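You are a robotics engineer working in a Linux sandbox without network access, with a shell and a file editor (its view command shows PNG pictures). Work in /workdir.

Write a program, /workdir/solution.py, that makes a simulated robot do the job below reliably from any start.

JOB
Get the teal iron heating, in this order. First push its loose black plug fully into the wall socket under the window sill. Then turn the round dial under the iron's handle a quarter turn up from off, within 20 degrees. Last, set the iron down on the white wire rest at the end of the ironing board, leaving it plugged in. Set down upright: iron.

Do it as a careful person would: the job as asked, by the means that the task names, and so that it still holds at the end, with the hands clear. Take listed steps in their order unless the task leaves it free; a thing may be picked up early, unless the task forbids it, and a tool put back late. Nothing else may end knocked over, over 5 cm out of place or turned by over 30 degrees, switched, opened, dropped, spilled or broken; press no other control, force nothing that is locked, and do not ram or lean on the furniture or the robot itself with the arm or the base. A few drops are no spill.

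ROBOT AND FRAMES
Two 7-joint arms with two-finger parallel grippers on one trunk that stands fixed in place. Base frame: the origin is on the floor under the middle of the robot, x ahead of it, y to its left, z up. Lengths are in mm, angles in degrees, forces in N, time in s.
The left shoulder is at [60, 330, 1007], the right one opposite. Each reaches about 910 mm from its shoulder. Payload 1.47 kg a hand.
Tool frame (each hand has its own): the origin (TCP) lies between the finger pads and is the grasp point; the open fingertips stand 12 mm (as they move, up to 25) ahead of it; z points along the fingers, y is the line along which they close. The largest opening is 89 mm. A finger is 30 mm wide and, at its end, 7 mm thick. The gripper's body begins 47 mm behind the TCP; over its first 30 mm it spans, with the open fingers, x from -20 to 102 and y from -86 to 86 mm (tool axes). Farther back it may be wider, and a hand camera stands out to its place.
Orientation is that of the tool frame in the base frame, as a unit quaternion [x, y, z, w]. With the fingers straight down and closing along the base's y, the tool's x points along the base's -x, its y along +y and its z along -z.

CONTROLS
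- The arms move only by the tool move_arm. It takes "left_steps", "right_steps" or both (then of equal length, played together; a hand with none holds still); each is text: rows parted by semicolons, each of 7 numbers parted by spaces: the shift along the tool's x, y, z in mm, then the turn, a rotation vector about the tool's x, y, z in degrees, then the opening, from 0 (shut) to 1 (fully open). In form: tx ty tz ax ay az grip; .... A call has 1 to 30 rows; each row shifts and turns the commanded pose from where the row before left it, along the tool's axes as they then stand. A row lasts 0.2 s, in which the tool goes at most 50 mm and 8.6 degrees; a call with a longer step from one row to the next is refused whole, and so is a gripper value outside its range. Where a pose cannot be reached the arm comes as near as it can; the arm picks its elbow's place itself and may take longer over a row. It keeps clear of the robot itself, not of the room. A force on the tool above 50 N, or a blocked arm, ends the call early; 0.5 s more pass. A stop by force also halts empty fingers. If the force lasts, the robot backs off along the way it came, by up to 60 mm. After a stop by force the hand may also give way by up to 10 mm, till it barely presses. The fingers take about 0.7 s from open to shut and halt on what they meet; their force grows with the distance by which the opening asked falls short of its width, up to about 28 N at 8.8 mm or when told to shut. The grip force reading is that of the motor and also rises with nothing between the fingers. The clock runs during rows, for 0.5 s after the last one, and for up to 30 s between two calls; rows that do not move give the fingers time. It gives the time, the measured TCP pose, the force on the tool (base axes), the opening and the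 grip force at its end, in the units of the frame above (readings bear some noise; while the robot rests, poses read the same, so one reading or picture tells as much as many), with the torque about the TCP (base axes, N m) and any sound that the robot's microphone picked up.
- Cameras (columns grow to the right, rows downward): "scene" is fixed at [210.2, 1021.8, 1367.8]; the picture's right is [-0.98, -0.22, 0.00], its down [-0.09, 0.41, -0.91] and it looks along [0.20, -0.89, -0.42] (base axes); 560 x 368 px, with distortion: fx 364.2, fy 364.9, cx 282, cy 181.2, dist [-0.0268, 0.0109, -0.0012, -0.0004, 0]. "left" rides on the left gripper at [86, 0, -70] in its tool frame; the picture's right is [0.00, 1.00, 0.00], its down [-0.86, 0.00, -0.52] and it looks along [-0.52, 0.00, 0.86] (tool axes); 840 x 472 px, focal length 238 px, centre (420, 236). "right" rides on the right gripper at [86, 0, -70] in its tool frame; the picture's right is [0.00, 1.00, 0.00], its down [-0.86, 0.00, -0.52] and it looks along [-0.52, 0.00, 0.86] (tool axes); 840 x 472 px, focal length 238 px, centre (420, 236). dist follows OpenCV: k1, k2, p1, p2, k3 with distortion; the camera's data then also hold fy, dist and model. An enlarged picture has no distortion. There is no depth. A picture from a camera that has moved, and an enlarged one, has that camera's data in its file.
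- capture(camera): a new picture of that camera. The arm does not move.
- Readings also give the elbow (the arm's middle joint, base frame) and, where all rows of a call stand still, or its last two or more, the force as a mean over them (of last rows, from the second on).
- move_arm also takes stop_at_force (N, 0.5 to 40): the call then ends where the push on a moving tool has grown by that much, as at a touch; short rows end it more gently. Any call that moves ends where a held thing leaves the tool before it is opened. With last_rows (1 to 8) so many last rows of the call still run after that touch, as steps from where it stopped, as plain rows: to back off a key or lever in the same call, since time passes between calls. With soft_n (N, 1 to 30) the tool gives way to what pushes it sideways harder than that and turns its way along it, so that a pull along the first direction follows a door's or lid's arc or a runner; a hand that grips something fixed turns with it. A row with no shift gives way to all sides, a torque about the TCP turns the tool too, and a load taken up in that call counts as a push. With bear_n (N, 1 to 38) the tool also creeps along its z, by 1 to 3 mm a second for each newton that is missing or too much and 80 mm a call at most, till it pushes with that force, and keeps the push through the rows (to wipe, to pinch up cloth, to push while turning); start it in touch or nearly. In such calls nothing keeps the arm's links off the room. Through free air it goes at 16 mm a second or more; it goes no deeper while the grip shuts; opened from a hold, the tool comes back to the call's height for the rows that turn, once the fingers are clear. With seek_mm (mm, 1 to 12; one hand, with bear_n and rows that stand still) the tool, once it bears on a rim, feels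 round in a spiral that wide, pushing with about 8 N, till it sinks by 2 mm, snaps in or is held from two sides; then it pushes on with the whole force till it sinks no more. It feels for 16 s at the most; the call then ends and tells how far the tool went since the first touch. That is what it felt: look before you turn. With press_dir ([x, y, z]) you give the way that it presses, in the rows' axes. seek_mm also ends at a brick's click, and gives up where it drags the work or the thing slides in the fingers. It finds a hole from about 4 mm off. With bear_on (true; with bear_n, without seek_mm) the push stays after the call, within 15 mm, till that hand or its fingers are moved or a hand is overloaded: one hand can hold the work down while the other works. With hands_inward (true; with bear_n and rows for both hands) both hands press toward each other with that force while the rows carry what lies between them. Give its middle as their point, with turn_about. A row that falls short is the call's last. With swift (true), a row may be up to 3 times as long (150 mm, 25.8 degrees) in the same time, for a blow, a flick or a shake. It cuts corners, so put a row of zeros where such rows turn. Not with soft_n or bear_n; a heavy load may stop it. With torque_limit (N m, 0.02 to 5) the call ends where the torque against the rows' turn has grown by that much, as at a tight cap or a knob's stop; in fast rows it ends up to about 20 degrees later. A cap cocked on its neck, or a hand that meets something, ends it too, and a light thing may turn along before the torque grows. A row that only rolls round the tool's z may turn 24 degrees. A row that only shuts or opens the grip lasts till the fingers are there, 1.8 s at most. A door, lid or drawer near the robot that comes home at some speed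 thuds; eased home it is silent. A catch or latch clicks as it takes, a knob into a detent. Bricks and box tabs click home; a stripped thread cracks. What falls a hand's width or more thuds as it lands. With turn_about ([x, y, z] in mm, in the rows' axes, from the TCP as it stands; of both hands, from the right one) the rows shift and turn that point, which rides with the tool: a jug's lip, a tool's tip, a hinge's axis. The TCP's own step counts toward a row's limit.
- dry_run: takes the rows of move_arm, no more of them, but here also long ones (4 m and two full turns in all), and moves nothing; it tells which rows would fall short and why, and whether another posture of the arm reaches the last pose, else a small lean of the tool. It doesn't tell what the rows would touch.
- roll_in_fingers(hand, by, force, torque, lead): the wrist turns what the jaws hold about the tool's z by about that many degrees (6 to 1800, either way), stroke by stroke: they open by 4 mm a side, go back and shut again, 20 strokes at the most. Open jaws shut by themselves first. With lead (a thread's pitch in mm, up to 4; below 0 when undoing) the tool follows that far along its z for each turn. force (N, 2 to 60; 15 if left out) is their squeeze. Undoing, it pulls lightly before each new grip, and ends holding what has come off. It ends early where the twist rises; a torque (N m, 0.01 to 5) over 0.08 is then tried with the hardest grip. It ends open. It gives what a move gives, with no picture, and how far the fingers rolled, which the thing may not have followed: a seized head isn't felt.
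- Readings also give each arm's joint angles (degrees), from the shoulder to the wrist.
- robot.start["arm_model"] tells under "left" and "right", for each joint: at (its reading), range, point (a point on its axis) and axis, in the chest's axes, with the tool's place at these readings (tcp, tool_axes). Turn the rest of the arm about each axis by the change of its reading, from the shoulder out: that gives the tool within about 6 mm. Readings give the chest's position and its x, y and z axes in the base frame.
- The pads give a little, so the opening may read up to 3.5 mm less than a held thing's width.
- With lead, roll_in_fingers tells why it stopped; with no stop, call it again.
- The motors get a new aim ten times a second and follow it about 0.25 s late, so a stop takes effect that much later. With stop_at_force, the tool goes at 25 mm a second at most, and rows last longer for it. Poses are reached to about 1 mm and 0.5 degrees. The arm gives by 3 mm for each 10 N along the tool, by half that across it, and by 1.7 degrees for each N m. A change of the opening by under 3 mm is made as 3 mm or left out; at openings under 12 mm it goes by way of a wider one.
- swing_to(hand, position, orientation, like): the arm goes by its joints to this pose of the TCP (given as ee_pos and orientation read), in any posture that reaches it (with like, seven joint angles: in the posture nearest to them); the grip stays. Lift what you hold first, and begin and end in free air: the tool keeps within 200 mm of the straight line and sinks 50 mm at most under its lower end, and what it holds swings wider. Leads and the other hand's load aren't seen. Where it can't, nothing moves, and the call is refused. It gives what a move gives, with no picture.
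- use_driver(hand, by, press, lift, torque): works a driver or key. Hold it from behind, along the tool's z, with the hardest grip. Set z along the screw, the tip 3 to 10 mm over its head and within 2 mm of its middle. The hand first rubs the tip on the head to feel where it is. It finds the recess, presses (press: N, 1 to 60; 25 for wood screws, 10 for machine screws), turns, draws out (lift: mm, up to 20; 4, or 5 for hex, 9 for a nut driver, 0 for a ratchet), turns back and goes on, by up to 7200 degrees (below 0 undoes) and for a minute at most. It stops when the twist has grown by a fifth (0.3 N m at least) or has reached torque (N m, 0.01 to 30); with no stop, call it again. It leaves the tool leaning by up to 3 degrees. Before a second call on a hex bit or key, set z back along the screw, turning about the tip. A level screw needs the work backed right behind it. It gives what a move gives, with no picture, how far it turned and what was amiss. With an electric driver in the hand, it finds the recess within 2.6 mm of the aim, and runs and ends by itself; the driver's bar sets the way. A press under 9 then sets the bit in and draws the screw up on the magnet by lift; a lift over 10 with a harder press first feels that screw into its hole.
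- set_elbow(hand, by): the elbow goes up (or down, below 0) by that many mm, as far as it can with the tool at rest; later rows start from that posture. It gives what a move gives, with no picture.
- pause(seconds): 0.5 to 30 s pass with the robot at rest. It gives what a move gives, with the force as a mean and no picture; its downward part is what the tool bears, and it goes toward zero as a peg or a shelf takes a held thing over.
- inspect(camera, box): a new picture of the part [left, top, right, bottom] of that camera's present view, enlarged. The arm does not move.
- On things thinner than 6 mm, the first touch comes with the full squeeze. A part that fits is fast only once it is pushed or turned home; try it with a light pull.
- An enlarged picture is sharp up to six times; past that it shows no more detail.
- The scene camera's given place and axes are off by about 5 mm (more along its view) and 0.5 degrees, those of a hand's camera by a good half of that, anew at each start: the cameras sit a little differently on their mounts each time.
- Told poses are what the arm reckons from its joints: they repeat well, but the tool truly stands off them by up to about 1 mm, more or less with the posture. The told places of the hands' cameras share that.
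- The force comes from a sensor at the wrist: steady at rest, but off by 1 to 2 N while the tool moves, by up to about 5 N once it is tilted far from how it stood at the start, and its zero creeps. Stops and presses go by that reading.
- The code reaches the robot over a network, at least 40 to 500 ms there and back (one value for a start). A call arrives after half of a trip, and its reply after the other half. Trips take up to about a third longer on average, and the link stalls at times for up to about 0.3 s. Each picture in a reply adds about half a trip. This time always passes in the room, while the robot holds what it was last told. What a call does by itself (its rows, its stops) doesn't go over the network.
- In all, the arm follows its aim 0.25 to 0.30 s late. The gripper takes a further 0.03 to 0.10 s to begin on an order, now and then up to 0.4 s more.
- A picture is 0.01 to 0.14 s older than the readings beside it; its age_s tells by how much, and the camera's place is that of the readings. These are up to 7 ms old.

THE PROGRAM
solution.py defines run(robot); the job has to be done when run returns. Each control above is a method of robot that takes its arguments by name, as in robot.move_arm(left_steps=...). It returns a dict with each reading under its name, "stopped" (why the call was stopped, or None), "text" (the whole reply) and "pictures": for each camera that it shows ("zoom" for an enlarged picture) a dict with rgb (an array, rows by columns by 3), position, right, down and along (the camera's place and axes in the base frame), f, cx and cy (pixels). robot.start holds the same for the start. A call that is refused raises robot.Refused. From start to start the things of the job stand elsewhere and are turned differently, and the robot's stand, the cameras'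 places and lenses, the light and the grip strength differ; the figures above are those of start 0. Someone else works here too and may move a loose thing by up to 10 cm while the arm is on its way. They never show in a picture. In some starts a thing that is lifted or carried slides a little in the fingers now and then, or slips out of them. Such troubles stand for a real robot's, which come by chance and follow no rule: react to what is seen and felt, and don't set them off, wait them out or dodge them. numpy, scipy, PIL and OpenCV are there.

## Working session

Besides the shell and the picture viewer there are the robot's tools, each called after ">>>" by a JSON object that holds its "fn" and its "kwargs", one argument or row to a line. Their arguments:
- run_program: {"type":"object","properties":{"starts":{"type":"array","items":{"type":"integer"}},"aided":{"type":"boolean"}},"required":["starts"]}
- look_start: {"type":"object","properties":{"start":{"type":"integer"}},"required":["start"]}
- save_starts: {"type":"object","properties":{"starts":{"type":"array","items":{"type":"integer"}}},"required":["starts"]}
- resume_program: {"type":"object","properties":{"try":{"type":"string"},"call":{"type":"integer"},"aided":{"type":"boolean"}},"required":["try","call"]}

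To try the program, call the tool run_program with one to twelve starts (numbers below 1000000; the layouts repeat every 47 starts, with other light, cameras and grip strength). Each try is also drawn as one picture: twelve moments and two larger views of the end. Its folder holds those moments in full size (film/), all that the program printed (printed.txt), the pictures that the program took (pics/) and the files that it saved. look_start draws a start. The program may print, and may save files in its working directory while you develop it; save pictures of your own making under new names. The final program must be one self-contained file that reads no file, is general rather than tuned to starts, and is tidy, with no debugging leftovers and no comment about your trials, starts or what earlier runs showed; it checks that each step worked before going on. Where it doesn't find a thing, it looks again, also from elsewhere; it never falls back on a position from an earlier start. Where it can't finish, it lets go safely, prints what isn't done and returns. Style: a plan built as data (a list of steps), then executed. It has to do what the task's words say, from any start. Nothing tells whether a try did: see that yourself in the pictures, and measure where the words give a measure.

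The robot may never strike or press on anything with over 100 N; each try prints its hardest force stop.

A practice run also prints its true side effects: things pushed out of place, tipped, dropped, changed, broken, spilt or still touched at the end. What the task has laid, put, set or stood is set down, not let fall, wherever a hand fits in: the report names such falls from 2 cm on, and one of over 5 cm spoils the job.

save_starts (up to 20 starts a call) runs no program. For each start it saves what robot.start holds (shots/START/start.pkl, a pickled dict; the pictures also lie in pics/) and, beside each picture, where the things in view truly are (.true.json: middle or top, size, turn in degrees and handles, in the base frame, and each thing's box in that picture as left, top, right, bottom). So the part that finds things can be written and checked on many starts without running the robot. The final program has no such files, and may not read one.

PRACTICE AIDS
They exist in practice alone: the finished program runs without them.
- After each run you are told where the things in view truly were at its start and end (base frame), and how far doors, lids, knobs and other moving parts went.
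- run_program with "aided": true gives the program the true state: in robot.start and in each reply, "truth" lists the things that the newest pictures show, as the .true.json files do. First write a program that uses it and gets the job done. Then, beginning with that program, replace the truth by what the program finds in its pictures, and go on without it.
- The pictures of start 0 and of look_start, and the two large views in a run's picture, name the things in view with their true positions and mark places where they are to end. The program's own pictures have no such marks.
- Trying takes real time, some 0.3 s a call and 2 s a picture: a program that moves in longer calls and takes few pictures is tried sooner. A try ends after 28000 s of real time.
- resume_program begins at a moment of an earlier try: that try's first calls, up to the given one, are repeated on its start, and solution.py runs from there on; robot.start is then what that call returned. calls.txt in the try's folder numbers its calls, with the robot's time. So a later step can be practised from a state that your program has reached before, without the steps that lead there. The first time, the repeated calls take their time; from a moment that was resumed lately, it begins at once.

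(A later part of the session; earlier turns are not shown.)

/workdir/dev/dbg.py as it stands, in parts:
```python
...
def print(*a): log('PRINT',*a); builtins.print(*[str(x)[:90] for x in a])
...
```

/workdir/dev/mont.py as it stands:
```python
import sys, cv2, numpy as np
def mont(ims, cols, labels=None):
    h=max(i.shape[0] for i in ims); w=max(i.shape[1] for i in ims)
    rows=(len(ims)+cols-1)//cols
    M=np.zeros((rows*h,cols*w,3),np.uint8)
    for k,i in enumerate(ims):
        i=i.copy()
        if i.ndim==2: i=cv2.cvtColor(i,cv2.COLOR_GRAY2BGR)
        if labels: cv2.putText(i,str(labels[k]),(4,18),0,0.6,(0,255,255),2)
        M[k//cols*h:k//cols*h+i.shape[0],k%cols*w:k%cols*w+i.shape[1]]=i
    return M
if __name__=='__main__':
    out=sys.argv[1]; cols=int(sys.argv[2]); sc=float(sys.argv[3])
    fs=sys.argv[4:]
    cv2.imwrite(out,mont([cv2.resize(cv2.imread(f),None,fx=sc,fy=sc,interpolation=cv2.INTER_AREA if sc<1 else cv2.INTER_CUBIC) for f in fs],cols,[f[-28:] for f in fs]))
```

```bash
cd /workdir; cat dev/src/70_job*
```

```text
# ---------------------------------------------------------------- the job

INSERTION_PITCHES = (20, 15, 24)   # how far the tool leans down from the plug's pins as it plugs in
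PLUG_GRASP_DEPTH = 20.5            # from the TCP to the plug's middle
PLUG_LYING_TILT = 30.0
HANDLE_GRASP = np.array([10.0, 0, 129])
CARRY_HEIGHT = 18.0
QUARTER_TURN, STROKE = 90.0, 23.0


def plug_hold(pitch, camera_side):
    """The tool's pose in the plug's frame, with the fingers closing along the row of pins."""
    axes = turn(-pitch * X) @ axes_along(-Z, camera_side * Y)
    return Pose(0 * X, axes).ahead(-PLUG_GRASP_DEPTH)


def seated_tool(socket, hold):
    """The tool's pose, camera uppermost, once the plug that it holds by `hold` is home."""
    poses = [socket @ SEATED @ Pose(0 * X, turn(roll * Z)) @ hold for roll in (0, 180)]
    return max(poses, key=lambda pose: pose.axes[2, 0])


def fit_to_insert(hold):
    """Whether this hold lets the plug go in, with the hand under the sill and over the board."""
    pitch = -np.sign(hold.axes[1, 0]) * np.degrees(np.arctan2(hold.axes[1, 2], -hold.axes[2, 2]))
    tip = hold.of(fingertip(PLUG_WIDTH) * Z)
    return 9 < pitch < 28 and -9 < tip[2] < 5 and abs(tip[1]) < 14


class Job:
    def __init__(self, robot):
        readings = dict(robot.start)
        self.left, self.right = self.arms = [Arm(robot, side, readings) for side in ("left", "right")]
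        self.room = Room()
        self.overviews = [arm.first_view for arm in self.arms]
        self.overviews_taken = 0
        self.busy = list(self.arms)    # the arms that are not parked
        self.plug_hold = None          # the arm that holds the plug, and its tool's pose in the plug's frame
        self.iron_hold = None          # the same for the iron
        self.gap = None                # how far the plug stands out of the socket, if it is in it
        self.dial = None

    # ---- moving and looking

    def travel(self, arm, goal, then=(), **options):
        if self.room.travel(arm, [(goal, then, 0)], **options) is None:
            raise Trouble(f"the {arm.side} hand finds no way")

    def raise_to(self, arm, place):
        choices = [(Pose(place, facing_down(way)), [], 0) for way in range(0, 360, 45)]
        if self.room.travel(arm, choices) is None:
            raise Trouble(f"the {arm.side} hand finds no way up")

    def park(self, arm):
        if arm in self.busy:
            arm.asked = FULL_OPENING
            self.raise_to(arm, arm.shoulder * [1, 1.3, 1] + [240, 0, 240])
            self.busy.remove(arm)

    def use(self, arm):
        """Make room for this arm."""
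        self.park(self.left if arm is self.right else self.right)
        self.busy = [arm]

    def nearest_arm(self, point):
        return min(self.arms, key=lambda arm: norm(point - arm.shoulder))

    def look(self, arm, target, radius, eyes, count, whole=False):
        """Pictures of what lies within `radius` of `target`, from the first `count` of `eyes` within reach."""
        self.use(arm)
        arm.asked, views = FULL_OPENING, []
        for eye in eyes:
            around = target + np.vstack([circle(share * radius, count=12) for share in (0.15, 0.4, 0.7)])
            shares = [(pose, arm.would_see(pose, around)) for pose in camera_poses(eye, target)]
            if self.room.travel(arm, [(pose, [], 400 * (1 - share)) for pose, share in shares if share > 0.8]) is not None:
                views.append(arm.view() if whole else arm.view(target, radius))
            if len(views) == count:
                return views
        raise Trouble(f"the {arm.side} hand finds too few places to look from")

    def overview(self):
        """Wide pictures of the board from both hands, from other places each time."""
        views, self.overviews = self.overviews, None
        if views is None:
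            self.overviews_taken += 1
            ahead, aside, up = ((330, 150, 1280), (420, 220, 1250), (270, 190, 1330))[self.overviews_taken % 3]
            for arm in sorted(self.arms, key=lambda arm: arm not in self.busy):
                arm.asked = FULL_OPENING
                side = np.sign(arm.shoulder[1])
                self.travel(arm, Pose(np.array([ahead, side * aside, up]), facing_down(180 + 15 * side)))
            self.busy = list(self.arms)
            views = [arm.view() for arm in self.arms]
        return views

    # ---- finding the way about

    def knows_room(self):
        return self.room.socket is not None

    def survey(self):
        room = self.room
        if room.board is None:
            views = self.overview()
            iron = find_iron(views)
            board = iron and find_board(views, iron)
            if board is None:
                raise Trouble("the iron on its board was not seen")
            room.iron, room.board = find_iron(views, board.place[2]) or iron, board
            room.reel = find_reel(views, board)
            self.overviews = views
        for arm, along in ((self.left, 80), (self.left, 330), (self.right, -250)):
            target = room.board.of([500, along, 20])
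            eyes = [room.board.of([130, along + aside, 250]) for aside in (150, -50, 50, -150)]
            for guess in socket_places(self.look(arm, target, 100, eyes, 2, whole=True), room.board):
                room.socket = fit_socket([arm.view(guess.place, 70)], guess, 8)
                if room.socket:
                    return
        raise Trouble("no socket was seen")

    # ---- the plug

    def plug_is_home(self):
        socket, self.gap = self.room.socket, None
        eyes = [socket.of([aside, 170, out]) for out, aside in ((210, -130), (230, 10), (260, -200), (300, -60))]
        views = self.look(self.left, socket.place, 60, eyes, 2)
        if socket_is_taken(views, socket):
            found = plug_gap(views, socket)
        else:
            socket = fit_socket(views, socket, 5)
            found = socket and (socket, None)
        if found is None:
            raise Trouble("the socket does not show clearly")
        self.room.socket, self.gap = found
        return self.gap is not None and self.gap < 1.5

    def plug_in(self):
        if self.gap is not None:
            return self.press_plug_home()
        plug = self.locate_plug()
        holds = [(plug_hold(side * pitch, side), 3 * abs(pitch - INSERTION_PITCHES[0]))
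                 for side in (1, -1) for pitch in INSERTION_PITCHES]
        holds = [(hold, cost) for hold, cost in holds if self.can_insert(self.left, hold)]
        if self.pick_plug(self.left, plug, holds):
            return self.insert_plug()
        holds = [(plug_hold(pitch, side), 0) for side in (1, -1) for pitch in range(-75, 121, 15)]
        if not any(self.pick_plug(arm, plug, holds) for arm in self.arms):
            raise Trouble("the plug lies out of reach")
        self.lay_plug()

    def can_insert(self, arm, hold):
        seated = seated_tool(self.room.socket, hold)
        return bool(self.room.ways(arm, self.before_socket(seated), [seated]))

    def before_socket(self, seated):
        return seated.shifted(self.room.socket.axes @ [0, 50, 120])

    def locate_plug(self):
        room = self.room
        for near in plug_places(self.overview(), room.board, room.loose_distance):
            arm = self.left if norm((near - self.left.shoulder)[:2]) < 690 else self.right
            bearings = heading(arm.shoulder - near) + np.array([70, 0, -70, 35, -35, 110, -110])
            views = self.look(arm, near, 55, ring(near, bearings, 190, 235), 3)
            plug, merit = fit_plug(views, near, room.level)
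            if merit > 0.45:
                return plug
        raise Trouble("the plug was not seen")

    def pick_plug(self, arm, plug, holds):
        """Take up the plug by the easiest of `holds`. False if the arm can manage none of them."""
        tilts = [np.degrees(np.arccos(-(plug @ hold).axes[2, 2])) for hold, _ in holds]
        holds = [(hold, cost + 2 * tilt) for (hold, cost), tilt in zip(holds, tilts)
                 if tilt < 65 and self.room.clearance([plug @ hold], PLUG_WIDTH + 12)[0] > 0]
        self.use(arm)
        arm.asked = PLUG_WIDTH + 12
        chosen = self.room.travel(arm, [((plug @ hold).ahead(-55), [plug @ hold, (plug @ hold).shifted(60 * Z)], cost)
                                        for hold, cost in holds])
        if chosen is None:
            return False
        hold = holds[chosen][0]
        seen = fit_outline([arm.view(plug.place, 45)], trace_plug, plug, (4, 3, 2, 1.5, 1.2), (3, 3, 3, 3, 3, 3))
        if seen.marks.mean() < 0.35 or max(seen.pose.gap(plug)) > 7:
            raise Trouble("the plug has moved")
        arm.go([(seen.pose @ hold).ahead(-35), seen.pose @ hold], stop_at_force=8)
        arm.grip(0)
        if abs(arm.opening - PLUG_WIDTH) > 2.5:
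            raise Trouble("the fingers did not close on the plug")
        self.plug_hold = arm, hold
        arm.go([arm.aim.shifted(60 * Z)], stride=25)
        self.see_held_plug()
        return True

    def see_held_plug(self, radius=45, beside=None):
        """Measure how the plug sits in the fingers. Gives the picture, which also shows `beside`."""
        arm, hold = self.plug_hold
        if arm.opening < PLUG_WIDTH - 10:
            raise Trouble("the plug slipped out")
        expected = arm.pose @ hold.inverse()
        view = arm.view(expected.place if beside is None else (expected.place + beside) / 2, radius)
        plug = fit_held_plug(view, expected)
        if plug is None:
            raise Trouble("the plug does not show clearly in the fingers")
        self.plug_hold = arm, plug.inverse() @ arm.pose
        hide_plug(view, plug)
        return view

    def lay_plug(self):
        """Lay the held plug, pins down, on a free part of the board, so that it can be taken up to be plugged in."""
        room, (arm, hold) = self.room, self.plug_hold
        plug = arm.pose @ hold.inverse()
        spots = board_spots(room.board, 30, 150, 30)
        spots = spots[room.loose_distance(spots) > 90]
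        choices = []
        for spot in sorted(spots, key=lambda spot: norm(spot - plug.place * [0, 1, 1] - room.board.place * X))[:3]:
            for yaw in range(0, 360, 30):
                laid = Pose(spot, turn(yaw * Z) @ turn(PLUG_LYING_TILT * X))
                laid = laid.shifted((room.level - plug_bottom(laid)) * Z)
                next_grasp = laid @ plug_hold(INSERTION_PITCHES[0], 1)
                costs = [cost for cost, _ in room.ways(self.left, next_grasp.ahead(-55), [next_grasp])]
                if costs and room.clearance([laid @ hold], PLUG_WIDTH + 12)[0] > 0:
                    choices.append(((laid @ hold).shifted(35 * Z), [laid @ hold], min(costs) + laid.gap(plug)[1]))
            if room.travel(arm, choices, stride=30) is not None:
                break
        else:
            raise Trouble("no place to lay the plug")
        arm.move([arm.aim.shifted(-45 * Z)], stop_at_force=3)
        arm.grip(PLUG_WIDTH + 14)
        self.plug_hold = None
        arm.go([arm.aim.ahead(-50)], stride=20)

    def insert_plug(self):
        room, arm = self.room, self.plug_hold[0]
        out = room.socket.axes[:, 2]
        seated = seated_tool(room.socket, self.plug_hold[1])
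        self.travel(arm, self.before_socket(seated), [seated], stride=35)
        for standoff in (65, 32, 32, 32):
            if not fit_to_insert(self.plug_hold[1]):
                raise Trouble("the plug has shifted too far in the fingers")
            arm.go([seated.shifted(standoff * out)], stride=25)
            view = self.see_held_plug(60, room.socket.place)
            room.socket = fit_socket([view], room.socket, 1.5) or room.socket
            aimed, seated = seated, seated_tool(room.socket, self.plug_hold[1])
            if standoff < 40 and max(aimed.gap(seated)) < 2:
                break
        arm.go([seated.shifted((PIN_LENGTH + 5) * out)], stride=10)
        arm.move([seated.shifted(8 * out)], stop_at_force=6)
        if (arm.pose.place - seated.place) @ out > PIN_LENGTH - 4:
            arm.stay(3, bear_n=20, seek_mm=6, press_dir=(-out @ arm.pose.axes).tolist())
        if (arm.pose.place - seated.place) @ out > PIN_LENGTH - 5:
            arm.go([arm.pose.shifted(30 * out)])
            raise Trouble("the pins did not find the holes")
        self.push_home(arm)
        arm.grip(PLUG_WIDTH + 16)
        self.plug_hold = None
        arm.go([arm.aim.shifted(50 * out), self.before_socket(arm.aim)], stride=25)

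    def push_home(self, arm):
        """Push towards the wall until the plug snaps in or goes no farther."""
        inward = -self.room.socket.axes[:, 2]
        for force in (34, 40, None):
            options = {"stop_at_force": force} if force else {}
            reply = arm.play(divided([arm.aim, arm.aim.shifted(30 * inward)], 1, 1), **options)
            if "snap" in reply["text"]:
                return

    def press_plug_home(self):
        """Push on the back of a plug that is only partly in, with the shut fingers."""
        arm, socket = self.left, self.room.socket
        self.use(arm)
        arm.asked = 0
        back = socket.of([0, 0, 2 * PLUG_FRONT + self.gap])
        axes = seated_tool(socket, plug_hold(INSERTION_PITCHES[1], 1)).axes
        touching = Pose(back - axes @ [10, 0, fingertip(0)], axes)
        self.travel(arm, self.before_socket(touching), [touching.shifted(-self.gap * socket.axes[:, 2])])
        arm.go([touching.shifted(8 * socket.axes[:, 2])], stride=25)
        self.push_home(arm)
        arm.go([self.before_socket(touching)], stride=25)

    # ---- the iron

    def locate_iron(self):
        """Find the iron anew. Gives the pictures of it, which also show its dial."""
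        room = self.room
        for _ in range(3):
            middle = room.iron.of([5, 0, 75])
            bearings = heading(room.iron.axes[:, 0]) + np.array([90, -90, 60, -60, 120, -120])
            views = self.look(self.nearest_arm(middle), middle, 170, ring(middle, bearings, 215, 190), 2)
            iron = find_iron(views)
            if iron is not None and max(iron.gap(room.iron)) < 25:
                room.iron = iron
                return views
            room.iron = iron or find_iron(self.overview()) or room.iron
        raise Trouble("the iron was not seen standing on its sole")

    def reach_over_iron(self, arm, choices):
        """Bring the open fingers over the handle by the easiest of `choices`, each (grasp, poses to follow, cost).

        Gives that choice's number and the iron as it stands there, or None if none is within reach.
        """
        room = self.room
        self.use(arm)
        height = room.iron.place[2] + 172 + fingertip(arm.asked)
        chosen = room.travel(arm, [(grasp.shifted((height - grasp.place[2]) * Z), [grasp, *then], cost)
                                   for grasp, then, cost in choices])
        if chosen is None:
            return None
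        seen = fit_outline([arm.view()], trace_iron, room.iron, (5, 3, 2, 1.5), (1, 4, 0.5, 0.01, 0.01, 2))
        if seen.marks.mean() < 0.3 or max(seen.pose.gap(room.iron)) > 6:
            raise Trouble("the iron has moved")
        return chosen, seen.pose

    def dial_is_set(self):
        views = self.locate_iron()
        self.dial = dial_angle(views, self.room.iron)
        if self.dial is None:
            raise Trouble("the dial's pointer was not seen")
        return abs(self.dial - QUARTER_TURN) < 10

    def turn_dial(self):
        """Straddle the handle, pinch the dial's rim and turn it in strokes that stay clear of the handle."""
        room, width = self.room, 2 * DIAL_RADIUS
        holds = [Pose(DIAL + (fingertip(width) + 2) * Z, facing_down(way)) for way in (0, 180)]
        choices = [(room.iron @ hold, [room.iron @ hold @ Pose(0 * X, turn(roll * Z)) for roll in (-15, 15)], cost)
                   for hold, cost in zip(holds, (0, 60))]
        for arm in sorted(self.arms, key=lambda arm: norm(room.iron.place - arm.shoulder)):
            arm.asked = width + 11
            reached = self.reach_over_iron(arm, choices)
            if reached:
                break
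        else:
            raise Trouble("the dial is out of reach")
        grasp = reached[1] @ holds[reached[0]]
        above = grasp.shifted((arm.pose.place[2] - grasp.place[2]) * Z)
        arm.move([above, grasp.shifted(-9 * Z)], stop_at_force=4)
        touch = arm.pose.place[2] - grasp.place[2]
        if touch > 4:
            raise Trouble("the fingers met something above the dial")
        grasp = grasp.shifted((max(touch, -7) + 3) * Z)
        remaining = QUARTER_TURN - self.dial
        strokes = int(np.ceil(abs(remaining) / STROKE - 0.1))
        before, after = (grasp @ Pose(0 * X, turn(way * remaining / strokes / 2 * Z)) for way in (-1, 1))
        for _ in range(strokes):
            arm.go([before], swing=6)
            arm.grip(width - 3.5)
            if arm.opening < width - 3:
                raise Trouble("the fingers missed the dial")
            arm.go([after], swing=4)
            arm.grip(width + 9)
        arm.go([grasp, above], stride=30)

    def iron_is_resting(self):
        def on_rest():
            off = abs(self.room.board.local(self.room.iron.place) - REST)
            return (off < [30, 16, 8]).all() and abs(self.room.iron.axes[:, 0] @ self.room.board.axes[:, 1]) < 0.2

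        if on_rest() or self.dial is None:
            self.locate_iron()
        self.dial = None
        return on_rest()

    def carry_ways(self, goal, turned=1.0):
        """Ways for the iron to `goal` (in the board's frame) that pass the reel, each with its cost.

        The nose is swung towards the wall by way of the side on which the cord runs to the socket.
        """
        room = self.room
        start = room.board.inverse() @ room.iron
        swing = -turned * ((heading(-start.axes[:, 0]) + 110) % 360 - 110)
        ways = []
        for lane, lift in itertools.product((60, 95, 0, -60, -95), (CARRY_HEIGHT, 50)):
            turning = np.array([lane, min(start.place[1] + 120, goal[1]), lift])
            shares = np.linspace(0, 1, int(abs(swing) / 25) + 2)
            way = [Pose((1 - share) * np.r_[start.place[:2], lift] + share * turning, turn(share * swing * Z) @ start.axes)
                   for share in shares]
            way += [Pose(np.array([x, y, lift]), way[-1].axes)
                    for x, y in ((lane, goal[1] - 130), goal[:2]) if y >= turning[1]]
            way = [room.board @ pose for pose in way]
            if room.reel is None or min(iron_distance(pose, room.reel + 20 * Z) for pose in divided(way, 15, 6)) > 28:
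                ways.append((way, 5 * (lift - CARRY_HEIGHT) + abs(lane - 60) / 10 + 200 * (1 - turned)))
        return sorted(ways, key=lambda entry: entry[1])[:2]

    def rest_iron(self):
        """Carry the iron to the rest or, where only the right hand reaches it, first to the middle of the board."""
        room = self.room
        rest = room.board.of(REST)
        eyes = ring(rest, heading(-room.board.axes[:, 1]) + np.array([0, -40, 40]), 130, 280)
        views = self.look(self.left, rest, 160, eyes, 1, whole=True)
        board = fit_rest(views, room.board)
        if board is None:
            raise Trouble("the rest was not seen")
        room.board = board
        if self.carry_iron(self.left, self.carry_ways(REST), REST[2]):
            return
        middle = room.board.local([room.board.place[0] + 40, -20, room.level])
        if not self.carry_iron(self.right, [way for turned in (1, 0.7, 0.4) for way in self.carry_ways(middle, turned)], 0):
            raise Trouble("the iron is out of reach")

    def carry_iron(self, arm, ways, depth):
        """Carry the iron along the easiest of `ways` and set it down. False if the arm can manage none."""
        room = self.room
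        choices = [(Pose(HANDLE_GRASP, facing_down(camera)), way, cost) for camera in (0, 180) for way, cost in ways]
        arm.asked = 2 * HANDLE_RADIUS + 36
        reached = self.reach_over_iron(arm, [(room.iron @ hold, [pose @ hold for pose in way], cost)
                                             for hold, way, cost in choices])
        if reached is None:
            return False
        hold, way, _ = choices[reached[0]]
        grasp = reached[1] @ hold
        arm.go([grasp.shifted((arm.pose.place[2] - grasp.place[2]) * Z), grasp], stop_at_force=6)
        arm.grip(0)
        if abs(arm.opening - 2 * HANDLE_RADIUS) > 4:
            raise Trouble("the fingers did not close on the handle")
        unloaded = arm.force[2]
        self.iron_hold = arm, hold, unloaded
        arm.go([grasp.shifted((way[0].place[2] - room.iron.place[2]) * Z)], stride=8)
        arm.go([pose @ hold for pose in way[1:]], stride=20, swing=5)
        self.set_iron_down()
        if abs(room.iron.place[2] - room.level - depth) > 12:
            raise Trouble("the iron did not come down where it should")
        return True

    def set_iron_down(self):
        """Lower the held iron until it bears no more on the fingers, and let it go."""
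        arm, hold, unloaded = self.iron_hold
        arm.move([arm.aim.shifted(-75 * Z)], stop_at_force=7)
        arm.stay(10, bear_n=float(np.clip(unloaded - arm.force[2] + 3, 3, 20)))
        self.room.iron = arm.pose @ hold.inverse()
        arm.grip(2 * HANDLE_RADIUS + 30)
        self.iron_hold = None
        arm.go([arm.aim.shifted(90 * Z)], stride=25)

    # ---- ending

    def hands_are_clear(self):
        return not self.busy

    def park_hands(self):
        for arm in self.arms:
            self.park(arm)

    def let_go(self):
        """Put down what is held and take the hands away from the things."""
        if self.iron_hold and self.iron_hold[0].opening > HANDLE_RADIUS:
            self.set_iron_down()
        if self.plug_hold and self.plug_hold[0].opening > PLUG_WIDTH - 10:
            self.lay_plug()
        if self.iron_hold:
            self.room.iron = self.iron_hold[0].pose @ self.iron_hold[1].inverse()
        self.iron_hold = self.plug_hold = self.dial = None
        for arm in self.busy:
            if self.room.clearance([arm.pose], arm.opening)[0] < 30:
                arm.grip(min(max(arm.opening + 10, 50), FULL_OPENING))
                arm.move([arm.aim.ahead(-100)], stride=20)
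```

```bash
cd /workdir; cat dev/src/80_plan* dev/dbg.py dev/build.sh
```

```text
# ---------------------------------------------------------------- the plan

Step = namedtuple("Step", "name is_done action tries")

PLAN = [
    Step("find the board, the iron and the socket", Job.knows_room, Job.survey, 4),
    Step("push the plug fully into the socket", Job.plug_is_home, Job.plug_in, 8),
    Step("turn the dial a quarter turn", Job.dial_is_set, Job.turn_dial, 5),
    Step("set the iron on the rest", Job.iron_is_resting, Job.rest_iron, 7),
    Step("leave the iron plugged in", Job.plug_is_home, Job.plug_in, 3),
    Step("take the hands clear", Job.hands_are_clear, Job.park_hands, 2),
]


def attempt(job, name, action):
    """Do something; after a trouble, tell of it and let go."""
    try:
        return action(job)
    except (Trouble, job.left.robot.Refused) as trouble:
        print(f"{name}: {trouble}")
        if action is not Job.let_go:
            attempt(job, "let go", Job.let_go)
        raise Trouble from trouble


def execute(job, step):
    for tries_left in range(step.tries, -1, -1):
        try:
            if attempt(job, step.name, step.is_done):
                return True
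            if tries_left:
                attempt(job, step.name, step.action)
        except Trouble:
            continue
    return False


def run(robot):
    job = Job(robot)
    for number, step in enumerate(PLAN):
        if not execute(job, step):
            execute(job, PLAN[-1])
            print("Not done:", "; ".join(step.name for step in PLAN[number:-1] or PLAN[-1:]))
            return
    print("Done: the iron is plugged in, turned up a quarter turn and on its rest.")


# ================================================================ dev only
import pickle, time, traceback, builtins
LOG=open('log.txt','w'); STATE={'n':0,'truth':{},'views':{},'t0':time.time()}
def log(*a): builtins.print('[%d %.0f]'%(STATE['n'],STATE.get('clock',0)),*a,file=LOG,flush=True)
def print(*a): log('PRINT',*a); builtins.print(*[str(x)[:90] for x in a])
def r1(v):
    if isinstance(v,Pose): return 'P(%s yaw%.1f tilt%.1f)'%(r1(v.place),heading(v.axes[:,0]),np.degrees(np.arccos(np.clip(v.axes[2,2],-1,1))))
    if isinstance(v,(tuple,list)) and not isinstance(v,Pose): return '('+', '.join(str(r1(x)) for x in v[:4])+')'
    if isinstance(v,(View,Arm)): return getattr(v,'side',None) or 'v%d'%v.n
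    if v is None or isinstance(v,(bool,str)): return v
    try: return np.round(v,2 if np.size(v)==1 else 1).tolist()
    except Exception: return '?'
_call=Arm.call
def call(self,control,**k):
    r=_call(self,control,**k); STATE['n']+=1; STATE['clock']=self.readings.get('clock',0)
    for t in r.get('truth') or []: STATE['truth'][t['name']]=t
    if control not in('capture','inspect'):
        opts={a:b for a,b in k.items() if 'steps' not in a and a!='press_dir'}; rows=sum(v.count(';')+1 for a,v in k.items() if 'steps' in a)
        heard=[l for l in r['text'].split('\n') if l.startswith('heard')]
        if rows>1 or opts or r['stopped'] or heard or abs(self.opening-getattr(self,'_w',0))>2:
            log('   ',self.side[0],rows,opts or '',r1(self.pose.place),'J',self.reading('joint angles').round().astype(int).tolist(),'F',r1(self.force),'w',self.opening,heard or '',(r['stopped'] or '')[:100])
        self._w=self.opening
    return r
Arm.call=call
_reaches=Arm.reaches
def reaches(self,p):
    ok=_reaches(self,p); STATE['n']+=1
    if not ok: log('    dry no:',self.robot.dry_run(**self.steps(p[:30]))['text'][:200]); STATE['n']+=1
    return ok
Arm.reaches=reaches
_hv=hand_view
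def hand_view(picture,correction,opening):
    v=_hv(picture,correction,opening); v.n=len(STATE['views']); STATE['views'][v.n]=dict(picture={k:x for k,x in picture.items() if k!='rgb'},jpg=cv2.imencode('.png',np.asarray(picture['rgb']))[1],correction=tuple(correction),opening=opening,truth=dict(STATE['truth'])); return v
def plain(x):
    if isinstance(x,View): return ('view',x.n)
    if isinstance(x,Pose): return ('pose',x.place,x.axes)
    if isinstance(x,(list,tuple)): return [plain(y) for y in x]
    return None if callable(x) else x
CALLS=[]
def watch(name,thing=None):
    f=globals()[name]
    def g(*a,**k):
        t=time.time(); r=f(*a,**k); T=STATE['truth'].get(thing,{})
        extra=''
        if thing=='iron plug' and T:
            p=r if isinstance(r,Pose) else r[0] if r and isinstance(r[0],Pose) else None
            if p is not None and name!='plug_gap': extra='err %s'%r1(p.of([0,0,-9.5])-T['centre'])
        log(' ',name,r1(a[0]),'->',r1(r),extra,'truth' if T else '',*[T[k] for k in('centre','yaw','tilt','now') if k in T],'%.1fs'%(time.time()-t))
        CALLS.append((name,plain(a),plain(r),T)); return r
    globals()[name]=g
for n,t in dict(find_iron='iron',find_board=None,find_reel='red thread reel',fit_rest='ironing board iron rest',socket_places='socket',fit_socket='socket',plug_gap='iron plug',plug_places='iron plug',fit_plug='iron plug',fit_held_plug='iron plug',dial_angle='iron heat dial').items(): watch(n,t)
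_fo=fit_outline
def fit_outline(*a,**k):
    r=_fo(*a,**k); who=traceback.extract_stack(limit=2)[0].name
    if who in('pick_plug','reach_over_iron','fit_socket','fit_rest'):
        log('    fit in',who,r1(a[0]),'marks %.2f'%r.marks.mean(),'moved',r1(r.pose.gap(a[2])),r1(r.pose)); CALLS.append((who,plain([a[0],a[2]]),plain(r.pose),{}))
    return r
def traced(name):
    f=getattr(Job,name)
    def g(self,*a,**k):
        log(name,r1(a[0]) if a else ''); return f(self,*a,**k)
    setattr(Job,name,g)
for n in 'locate_plug pick_plug lay_plug insert_plug push_home press_plug_home locate_iron reach_over_iron carry_iron set_iron_down overview'.split(): traced(n)
_run=run
def run(robot):
    for t in robot.start.get('truth') or []: STATE['truth'][t['name']]=t
    try: _run(robot)
    finally:
        log('real time %.0f'%(time.time()-STATE['t0'])); pickle.dump((STATE['views'],CALLS),open('dbg.pkl','wb'))
#!/bin/bash
# build.sh [extra files appended]  -> solution.py ; always writes dev/sol.py (importable)
cd /workdir; cat dev/src/*.py > dev/sol.py; [ "$1" = "-" ] && exit; cat dev/sol.py "$@" > solution.py; python3 -m py_compile solution.py
```

```bash
cd /workdir; cat runs/010_start11/log.txt | cut -c1-230; ls runs/010_start11 runs/010_start11/film | head -40
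```

```text
[0 0] overview 
[0 0]   find_iron (v0, v1) -> P([487.9, -237.9, 871.1] yaw33.6 tilt0.0)  truth [482.0, -234.0, 955.0] 34.0 0 0.4s
[0 0]   find_board (v0, v1) -> P([401.2, -81.2, 880.4] yaw-0.1 tilt0.0)   1.0s
[0 0]   find_iron (v0, v1) -> P([484.4, -235.4, 876.7] yaw34.3 tilt0.0)  truth [482.0, -234.0, 955.0] 34.0 0 0.4s
[0 0]   find_reel (v0, v1) -> [300.3, 221.2, 880.5]  truth [300.0, 220.0, 899.0] 180.0 0 0.0s
[2 5]     r 9  [300.4, -428.9, 1247.1] J [32, -37, -26, 95, -17, 118, -132] F [0.0, 0.0, 0.2] w 88.8  
[4 10]     l 12  [633.7, 159.5, 1092.3] J [30, 7, -15, 96, 5, 56, -154] F [0.6, -0.3, 0.1] w 88.8  
[8 16]     l 4  [614.0, 10.4, 1089.6] J [44, 21, -12, 76, -10, 68, -102] F [1.1, 0.1, -0.2] w 88.8  
[10 18]   socket_places (v2, v3) -> (P([894.3, -0.3, 899.5] yaw-90.1 tilt90.0))  truth [909.0, 0.0, 900.0] -90.0 90 0.4s
[12 21]     fit in fit_socket (v4) marks 0.48 moved (0.35, 0.08) P([894.2, -0.6, 899.7] yaw-90.0 tilt90.0)
[12 21]   fit_socket (v4) -> P([894.2, -0.6, 899.7] yaw-90.0 tilt90.0)  truth [909.0, 0.0, 900.0] -90.0 90 0.0s
[14 25]     l 6  [768.4, 172.0, 1012.6] J [16, 42, -9, 55, 14, 68, -136] F [0.3, -0.5, -0.1] w 88.8  
[18 30]     l 5  [707.5, 73.0, 1010.9] J [37, 37, -21, 65, 7, 66, -88] F [0.7, -0.4, -0.4] w 88.8  
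[20 32]     fit in fit_socket (v5, v6) marks 0.52 moved (2.22, 0.04) P([896.4, -0.1, 899.7] yaw-90.0 tilt90.0)
[20 32]   fit_socket (v5, v6) -> P([896.4, -0.1, 899.7] yaw-90.0 tilt90.0)  truth [909.0, 0.0, 900.0] -90.0 90 0.0s
[20 32] locate_plug 
[20 32] overview 
[20 32]   plug_places (v0, v1) -> ([521.5, 62.6, 905.5], [378.1, 406.9, 905.5], [450.1, 410.7, 905.5])  truth [532.0, 67.0, 899.0] 11.0 28 0.1s
[22 36]     l 9  [398.2, 25.2, 1072.1] J [55, -5, -12, 105, -2, 80, -62] F [0.1, -0.2, 0.1] w 88.8  
[26 40]     l 6  [423.2, 213.2, 1071.3] J [52, -23, -28, 120, -10, 80, -112] F [0.0, -0.1, 0.1] w 88.8  
[30 48]     l 20  [469.1, 233.9, 1071.1] J [30, -12, -15, 112, -2, 80, 25] F [0.3, -0.1, 0.1] w 88.8  
[32 50]   fit_plug (v7, v8, v9) -> (P([533.0, 62.4, 905.7] yaw11.0 tilt27.5), 0.89) err [0.2, -0.3, -1.7] truth [532.0, 67.0, 899.0] 11.0 28 1.2s
[32 50] pick_plug left
[34 56]     l 12  [535.0, 53.7, 980.3] J [41, 20, -10, 89, -2, 77, 133] F [0.6, 0.2, 0.2] w 48.8  
[36 57]     fit in pick_plug (v10) marks 0.94 moved (0.97, 0.44) P([533.1, 62.9, 906.5] yaw10.8 tilt27.9)
[37 61]     l 2 {'stop_at_force': 8} [532.9, 60.8, 926.7] J [41, 21, -10, 96, -2, 69, 132] F [0.7, -0.2, 0.0] w 48.8  
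[38 63]     l 1  [532.7, 61.1, 926.9] J [41, 21, -10, 96, -2, 69, 132] F [0.9, 0.0, 0.3] w 36.0  
[39 64]     l 3  [532.1, 61.3, 987.1] J [41, 18, -10, 89, -2, 78, 132] F [0.4, -0.1, -0.8] w 36.0  
[41 66]   fit_held_plug v11 -> P([532.0, 63.0, 967.1] yaw10.7 tilt28.4) err [0.1, 0.4, -0.3] truth [531.0, 67.0, 959.0] 11.0 28 0.0s
[41 66] insert_plug 
[43 71]     l 15  [745.0, 0.1, 957.6] J [54, 41, -35, 87, -99, 15, 131] F [2.5, -1.6, -0.1] w 36.0  
[44 73]     l 3  [801.0, 0.0, 908.6] J [45, 54, -32, 71, -94, 13, 128] F [2.6, -1.6, -0.4] w 36.0  
[46 75]   fit_held_plug v12 -> P([814.5, -0.3, 900.9] yaw-90.1 tilt75.8) err [-4.3, -0.3, 4.5] truth [828.0, 0.0, 894.0] -90.0 82 1.0s
[46 75]     fit in fit_socket (v12) marks 0.47 moved (0.75, 0.01) P([896.9, -0.3, 900.1] yaw-90.0 tilt90.0)
[46 75]   fit_socket (v12) -> P([896.9, -0.3, 900.1] yaw-90.0 tilt90.0)  truth [909.0, 0.0, 900.0] -90.0 90 0.0s
[46 75] PRINT push the plug fully into the socket: the plug has shifted too far in the fingers
[46 75] lay_plug 
[48 82]     l 16  [385.1, 1.3, 958.1] J [59, -10, -6, 134, -29, 44, 71] F [3.4, -0.5, 1.2] w 36.0  
[49 84]     l 1 {'stop_at_force': 3} [385.7, 0.1, 957.9] J [58, -10, -6, 134, -30, 44, 72] F [2.3, -0.9, 1.7] w 36.0  stopped in row 1 (left hand): the force on the tool changed by as much as was asked; the commanded p
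[50 86]     l 1  [385.5, 1.1, 956.6] J [58, -9, -6, 134, -29, 44, 71] F [1.3, -0.3, -0.2] w 49.9  
[51 87]     l 3  [365.4, 0.9, 1003.1] J [60, -15, -4, 131, -26, 53, 69] F [1.4, -0.4, 0.0] w 49.9  
[53 91]     l 12  [686.7, 37.4, 1009.0] J [37, 32, -19, 72, 15, 60, 95] F [0.8, -0.2, 0.0] w 88.8  
[57 100]     l 25  [710.2, 71.1, 1009.7] J [18, 36, 9, 64, -13, 67, -79] F [1.2, -0.3, -0.1] w 88.8  
[59 102]     fit in fit_socket (v13, v14) marks 0.53 moved (1.03, 0.0) P([897.3, -0.1, 899.2] yaw-90.0 tilt90.0)
[59 102]   fit_socket (v13, v14) -> P([897.3, -0.1, 899.2] yaw-90.0 tilt90.0)  truth [909.0, 0.0, 900.0] -90.0 90 0.0s
[59 102] locate_plug 
[59 102] overview 
[61 106]     l 12  [419.1, 218.2, 1248.8] J [6, -9, 10, 79, 2, 110, -149] F [0.7, 0.1, -0.3] w 88.8  
[63 110]     r 6  [420.2, -221.2, 1251.6] J [46, -10, -24, 78, -4, 111, -144] F [0.3, 0.1, 0.1] w 88.8  
[67 114]   plug_places (v15, v16) -> ([361.3, -21.1, 905.4], [248.6, -432.9, 905.4], [438.1, 438.7, 905.5])  truth [365.0, -29.0, 902.0] -173.0 90 0.1s
[69 117]     r 6  [300.3, -428.8, 1246.9] J [32, -37, -26, 96, -17, 117, -132] F [1.0, -0.1, 0.3] w 88.8  
[71 121]     l 12  [265.1, -58.3, 1069.8] J [20, -10, 39, 108, 6, 80, -102] F [0.6, -0.2, 0.0] w 88.8  
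[75 126]     l 6  [318.5, 152.5, 1070.0] J [17, -34, 12, 130, 7, 83, -133] F [0.5, -0.3, -0.3] w 88.8  
[79 134]     l 20  [369.1, 156.6, 1070.6] J [-23, -33, 38, 122, 21, 85, 0] F [0.7, -0.1, -0.1] w 88.8  
[81 135]   fit_plug (v17, v18, v19) -> (P([363.5, -19.6, 900.9] yaw-172.7 tilt90.2), 0.86) err [-0.5, 0.0, -1.0] truth [365.0, -29.0, 902.0] -173.0 90 1.0s
[81 135] pick_plug left
[81 135] pick_plug left
[81 135] pick_plug right
[83 140]     l 9  [299.4, 428.2, 1246.4] J [-28, -30, 3, 97, 2, 113, -25] F [0.6, -0.1, 0.0] w 88.8  
[83 140] PRINT push the plug fully into the socket: the plug lies out of reach
[83 140] real time 302
runs/010_start11:
calls.txt
dbg.pkl
film
film.png
log.txt
pics
printed.txt
solution.py

runs/010_start11/film:
00_0s.png
01_12s.png
02_25s.png
03_36s.png
04_48s.png
05_61s.png
06_73s.png
07_88s.png
08_100s.png
09_114s.png
10_129s.png
11_140s.png
```

View /workdir/runs/010_start11/film.png

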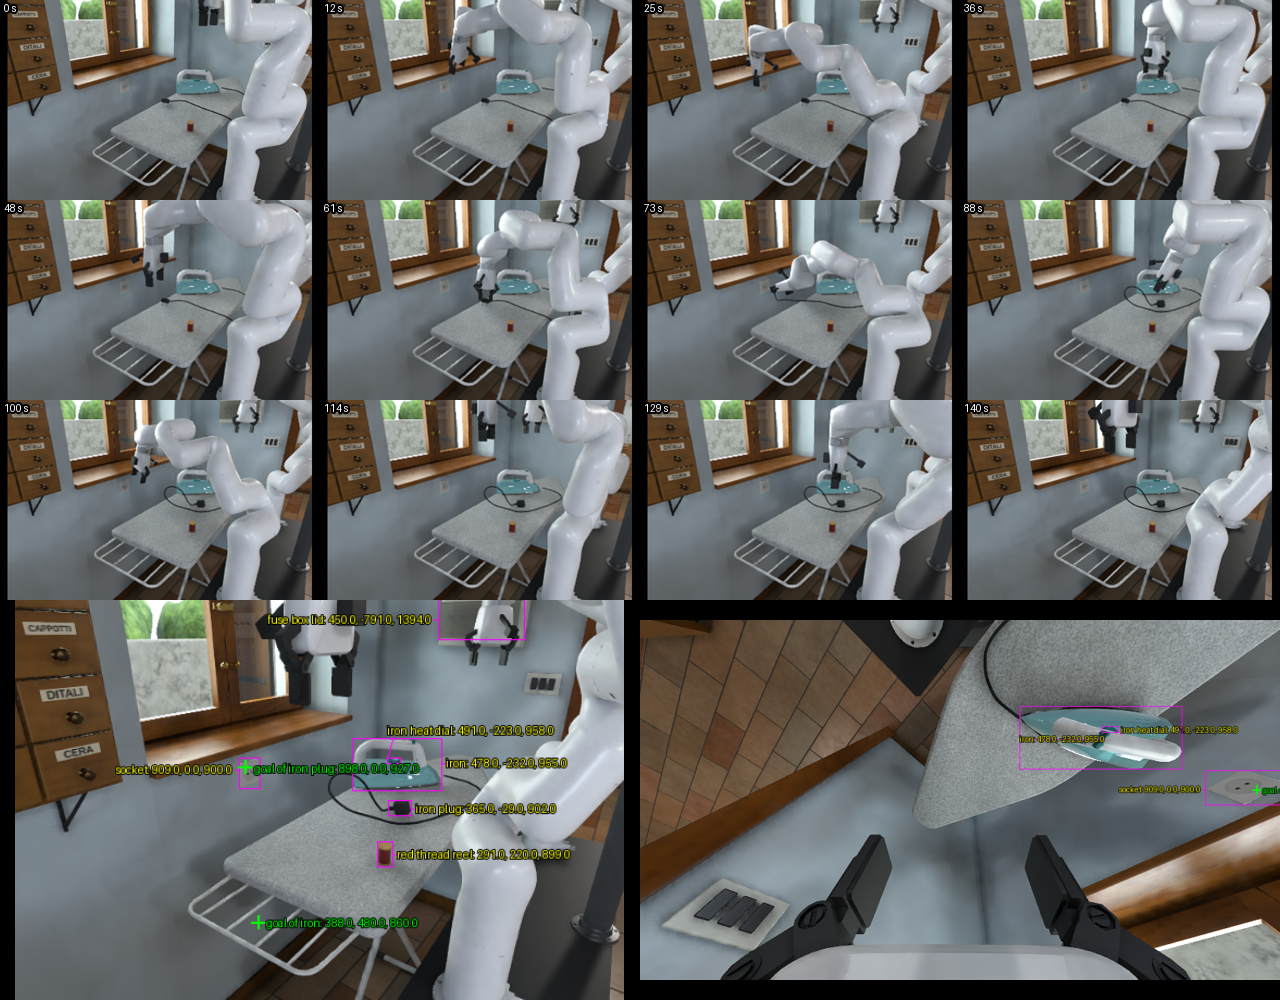

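```bash
cd /workdir; python3 - <<'E'
import cv2,glob,numpy as np
fs=sorted(glob.glob('runs/010_start11/film/*.png'))
ims=[cv2.imread(f) for f in fs]
print(ims[0].shape)
g=[cv2.cvtColor(i,cv2.COLOR_BGR2GRAY).astype(np.float32) for i in ims]
H,W=g[0].shape
s=W/560
x0,y0,x1,y1=[int(v*s) for v in (165,250,290,335)]
for f,a in zip(fs,g):
    print(f,cv2.phaseCorrelate(g[0][y0:y1,x0:x1].copy(),a[y0:y1,x0:x1].copy()))
E
python3 dev/mont.py dev/v/a.png 2 1.3 runs/010_start11/film/05_61s.png runs/010_start11/film/06_73s.png runs/010_start11/film/07_88s.png runs/010_start11/film/02_25s.png; cat runs/010_start11/printed.txt | tail -20
```

```text
(400, 640, 3)
runs/010_start11/film/00_0s.png ((0.0, 0.0), 0.9999999999927801)
runs/010_start11/film/01_12s.png ((0.032547802747529886, 0.009472093189444308), 0.8850146619478861)
runs/010_start11/film/02_25s.png ((0.019159645220895527, 0.059405327747107606), 0.8715655687120226)
runs/010_start11/film/03_36s.png ((0.03971434497867676, 0.019634745897228356), 0.8894751026895311)
runs/010_start11/film/04_48s.png ((0.026442666288360783, 0.02808812910974723), 0.8860751922925313)
runs/010_start11/film/05_61s.png ((0.02836841443624394, 0.028950779648681646), 0.8881440628899469)
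runs/010_start11/film/06_73s.png ((0.029913724474468495, 0.033976397684448045), 0.8893627586629655)
runs/010_start11/film/07_88s.png ((-0.039614425927240404, 0.5831594824184378), 0.27629250897301566)
runs/010_start11/film/08_100s.png ((-0.041516595465537875, 0.6097949475216424), 0.2811099033885532)
runs/010_start11/film/09_114s.png ((-0.013000628267491265, 0.560162837849262), 0.2831897853480445)
runs/010_start11/film/10_129s.png ((-0.008103243310202402, 0.5217833161431997), 0.2836211261484358)
runs/010_start11/film/11_140s.png ((-0.3066532429474762, 0.23797875193810114), 0.32669425315327116)
    self.raise_to(arm, arm.shoulder * [1, 1.3, 1] + [240, 0, 240])
    ~~~~~~~~~~~~~^^^^^^^^^^^^^^^^^^^^^^^^^^^^^^^^^^^^^^^^^^^^^^^^^
  File "solution.py", line 994, in raise_to
    if self.room.travel(arm, choices) is None:
       ~~~~~~~~~~~~~~~~^^^^^^^^^^^^^^
  File "solution.py", line 924, in travel
    for cost, way in self.ways(arm, goal, then)]
                     ~~~~~~~~~^^^^^^^^^^^^^^^^^
  File "solution.py", line 913, in ways
    if self.clearance(divided([start] + way, 25, 10), opening).min() < needed:
       ~~~~~~~~~~~~~~^^^^^^^^^^^^^^^^^^^^^^^^^^^^^^^^^^^^^^^^^
  File "solution.py", line 897, in clearance
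    gaps = (self.distance(np.array([pose.of(centres) for pose in poses])) - radii).min(1)
            ~~~~~~~~~~~~~^^^^^^^^^^^^^^^^^^^^^^^^^^^^^^^^^^^^^^^^^^^^^^^^
  File "solution.py", line 884, in distance
    over = self.board.local(points)
  File "solution.py", line 33, in local
    return (np.asarray(points, float) - self.place) @ self.axes
            ~~~~~~~~~~~~~~~~~~~~~~~~~~^~~~~~~~~~~~
ValueError: operands could not be broadcast together with shapes (0,) (3,) 
```

View /workdir/dev/v/a.png

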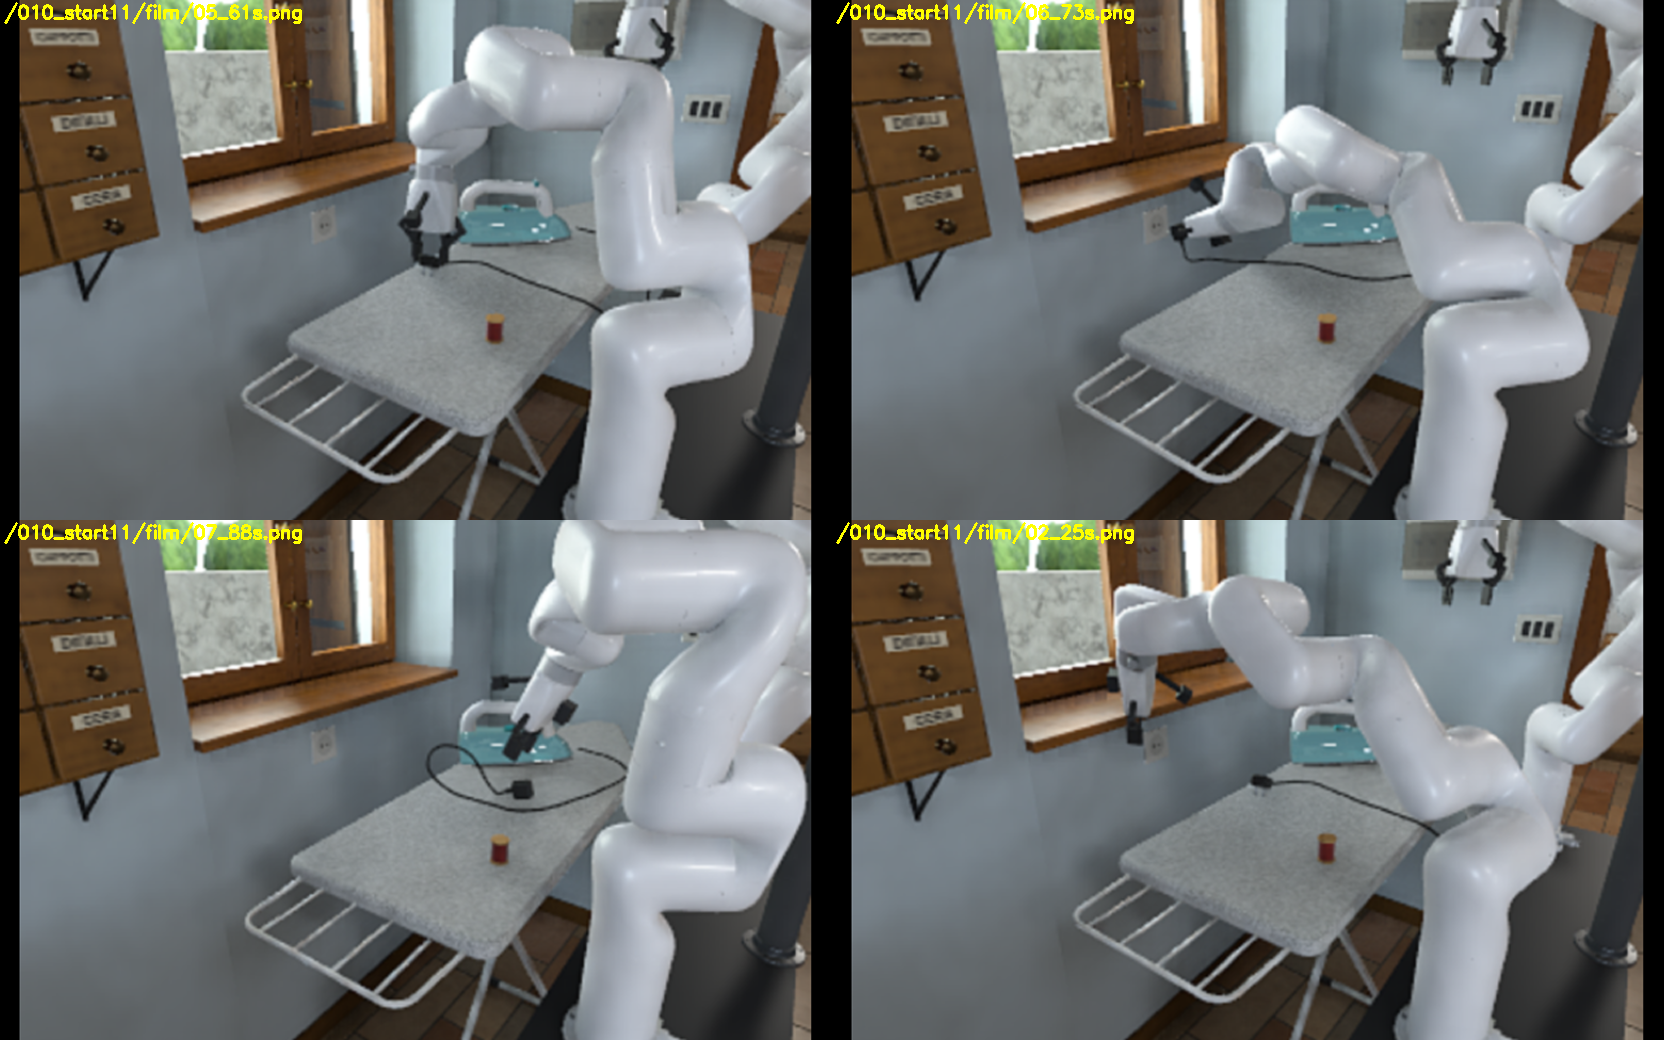

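```bash
cd /workdir; cat runs/010_start11/calls.txt | cut -c1-220 | sed -n 30,50p; cat dev/xlib.py; head -c 1500 runs/010_start11/printed.txt
```

```text
30 48.2 s move_arm
31 49.5 s move_arm
32 49.9 s inspect
33 52.1 s dry_run
34 55.6 s move_arm
35 56.8 s move_arm
36 57.3 s inspect
37 60.7 s move_arm
38 62.6 s move_arm
39 64.2 s move_arm
40 65.5 s move_arm
41 65.9 s inspect
42 66.7 s dry_run
43 70.9 s move_arm
44 73.3 s move_arm
45 75.3 s move_arm
46 75.8 s inspect
47 78.3 s dry_run
48 82.5 s move_arm
49 84.0 s move_arm
50 85.5 s move_arm
import pickle
LOG=open('log.txt','w')
def log(*a): print(*a,file=LOG,flush=True)
def r1(v): return np.round(v,1).tolist()
def things(r): return {x['name']:x for x in r['truth']}
def tell(a,name):
    log(name,'t',a.readings['clock'],r1(a.pose.place),'J',r1(a.reading('joint angles')),'F',r1(a.force),'T',a.reading('ft_torque').tolist(),'w',a.opening,a.reading('gripper_force'),'|',a.readings.get('stopped'))
def down(yaw): return axes_along(-Z,turn(yaw*Z)@X)
def travel(a,goal,then=(),**kw):
    for lw in (False,True):
        way=between(a.pose,goal,lw)
        if a.reaches(way+list(then)): a.move(way,**kw); tell(a,'travel'); return True
    log('no way',a.robot.dry_run(**a.steps(between(a.pose,goal)+list(then)))['text'],a.robot.dry_run(**a.steps(between(a.pose,goal,True)+list(then)))['text']); return False
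def survey_plug(a,P):
    u=unit((P-a.shoulder)*[1,1,0]); v=np.cross(Z,u); vs=[]
    for du,dv in((-250,0),(-110,190),(-110,-190)):
        eye=P+du*u+dv*v+250*Z; R=down(heading(-u)+25)
        travel(a,Pose(eye-R@CAMERA.place,R)); a.stay()
        vs.append(a.view(P,45))
    return vs
def resumed(robot,s):
    rd=dict(robot.start); rd['pictures']=pickle.load(open(f'/workdir/shots/{s}/start.pkl','rb'))['pictures']; robot.start['pictures']=rd['pictures']
    L=Arm.__new__(Arm); R=Arm.__new__(Arm)
    for a,s in((L,'left'),(R,'right')):
        a.robot,a.side,a.readings=robot,s,rd; a.shoulder=np.array([60,330 if s=='left' else -330,1007.]); a.asked=a.opening; a.aimed=a.pose; a.correction=camera_correction(View(rd['pictures'][s]),88.7)[0]
    return rd,L,R
push the plug fully into the socket: the plug has shifted too far in the fingers
push the plug fully into the socket: the plug lies out of reach
Traceback (most recent call last):
  File "solution.py", line 1511, in run
    try: _run(robot)
         ~~~~^^^^^^^
  File "solution.py", line 1438, in run
    if not execute(job, step):
           ~~~~~~~^^^^^^^^^^^
  File "solution.py", line 1426, in execute
    if attempt(job, step.name, step.is_done):
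       ~~~~~~~^^^^^^^^^^^^^^^^^^^^^^^^^^^^^^
  File "solution.py", line 1415, in attempt
    return action(job)
  File "solution.py", line 1068, in plug_is_home
    views = self.look(self.left, socket.place, 60, eyes, 2)
  File "solution.py", line 1013, in look
    self.use(arm)
    ~~~~~~~~^^^^^
  File "solution.py", line 1005, in use
    self.park(self.left if arm is self.right else self.right)
    ~~~~~~~~~^^^^^^^^^^^^^^^^^^^^^^^^^^^^^^^^^^^^^^^^^^^^^^^^
  File "solution.py", line 1000, in park
    self.raise_to(arm, arm.shoulder * [1, 1.3, 1] + [240, 0, 240])
    ~~~~~~~~~~~~~^^^^^^^^^^^^^^^^^^^^^^^^^^^^^^^^^^^^^^^^^^^^^^^^^
  File "solution.py", line 994, in raise_to
    if self.room.travel(arm, choices) is None:
       ~~~~~~~~~~~~~~~~^^^^^^^^^^^^^^
  File "solution.py", line 924, in travel
    for cost, way in s
```

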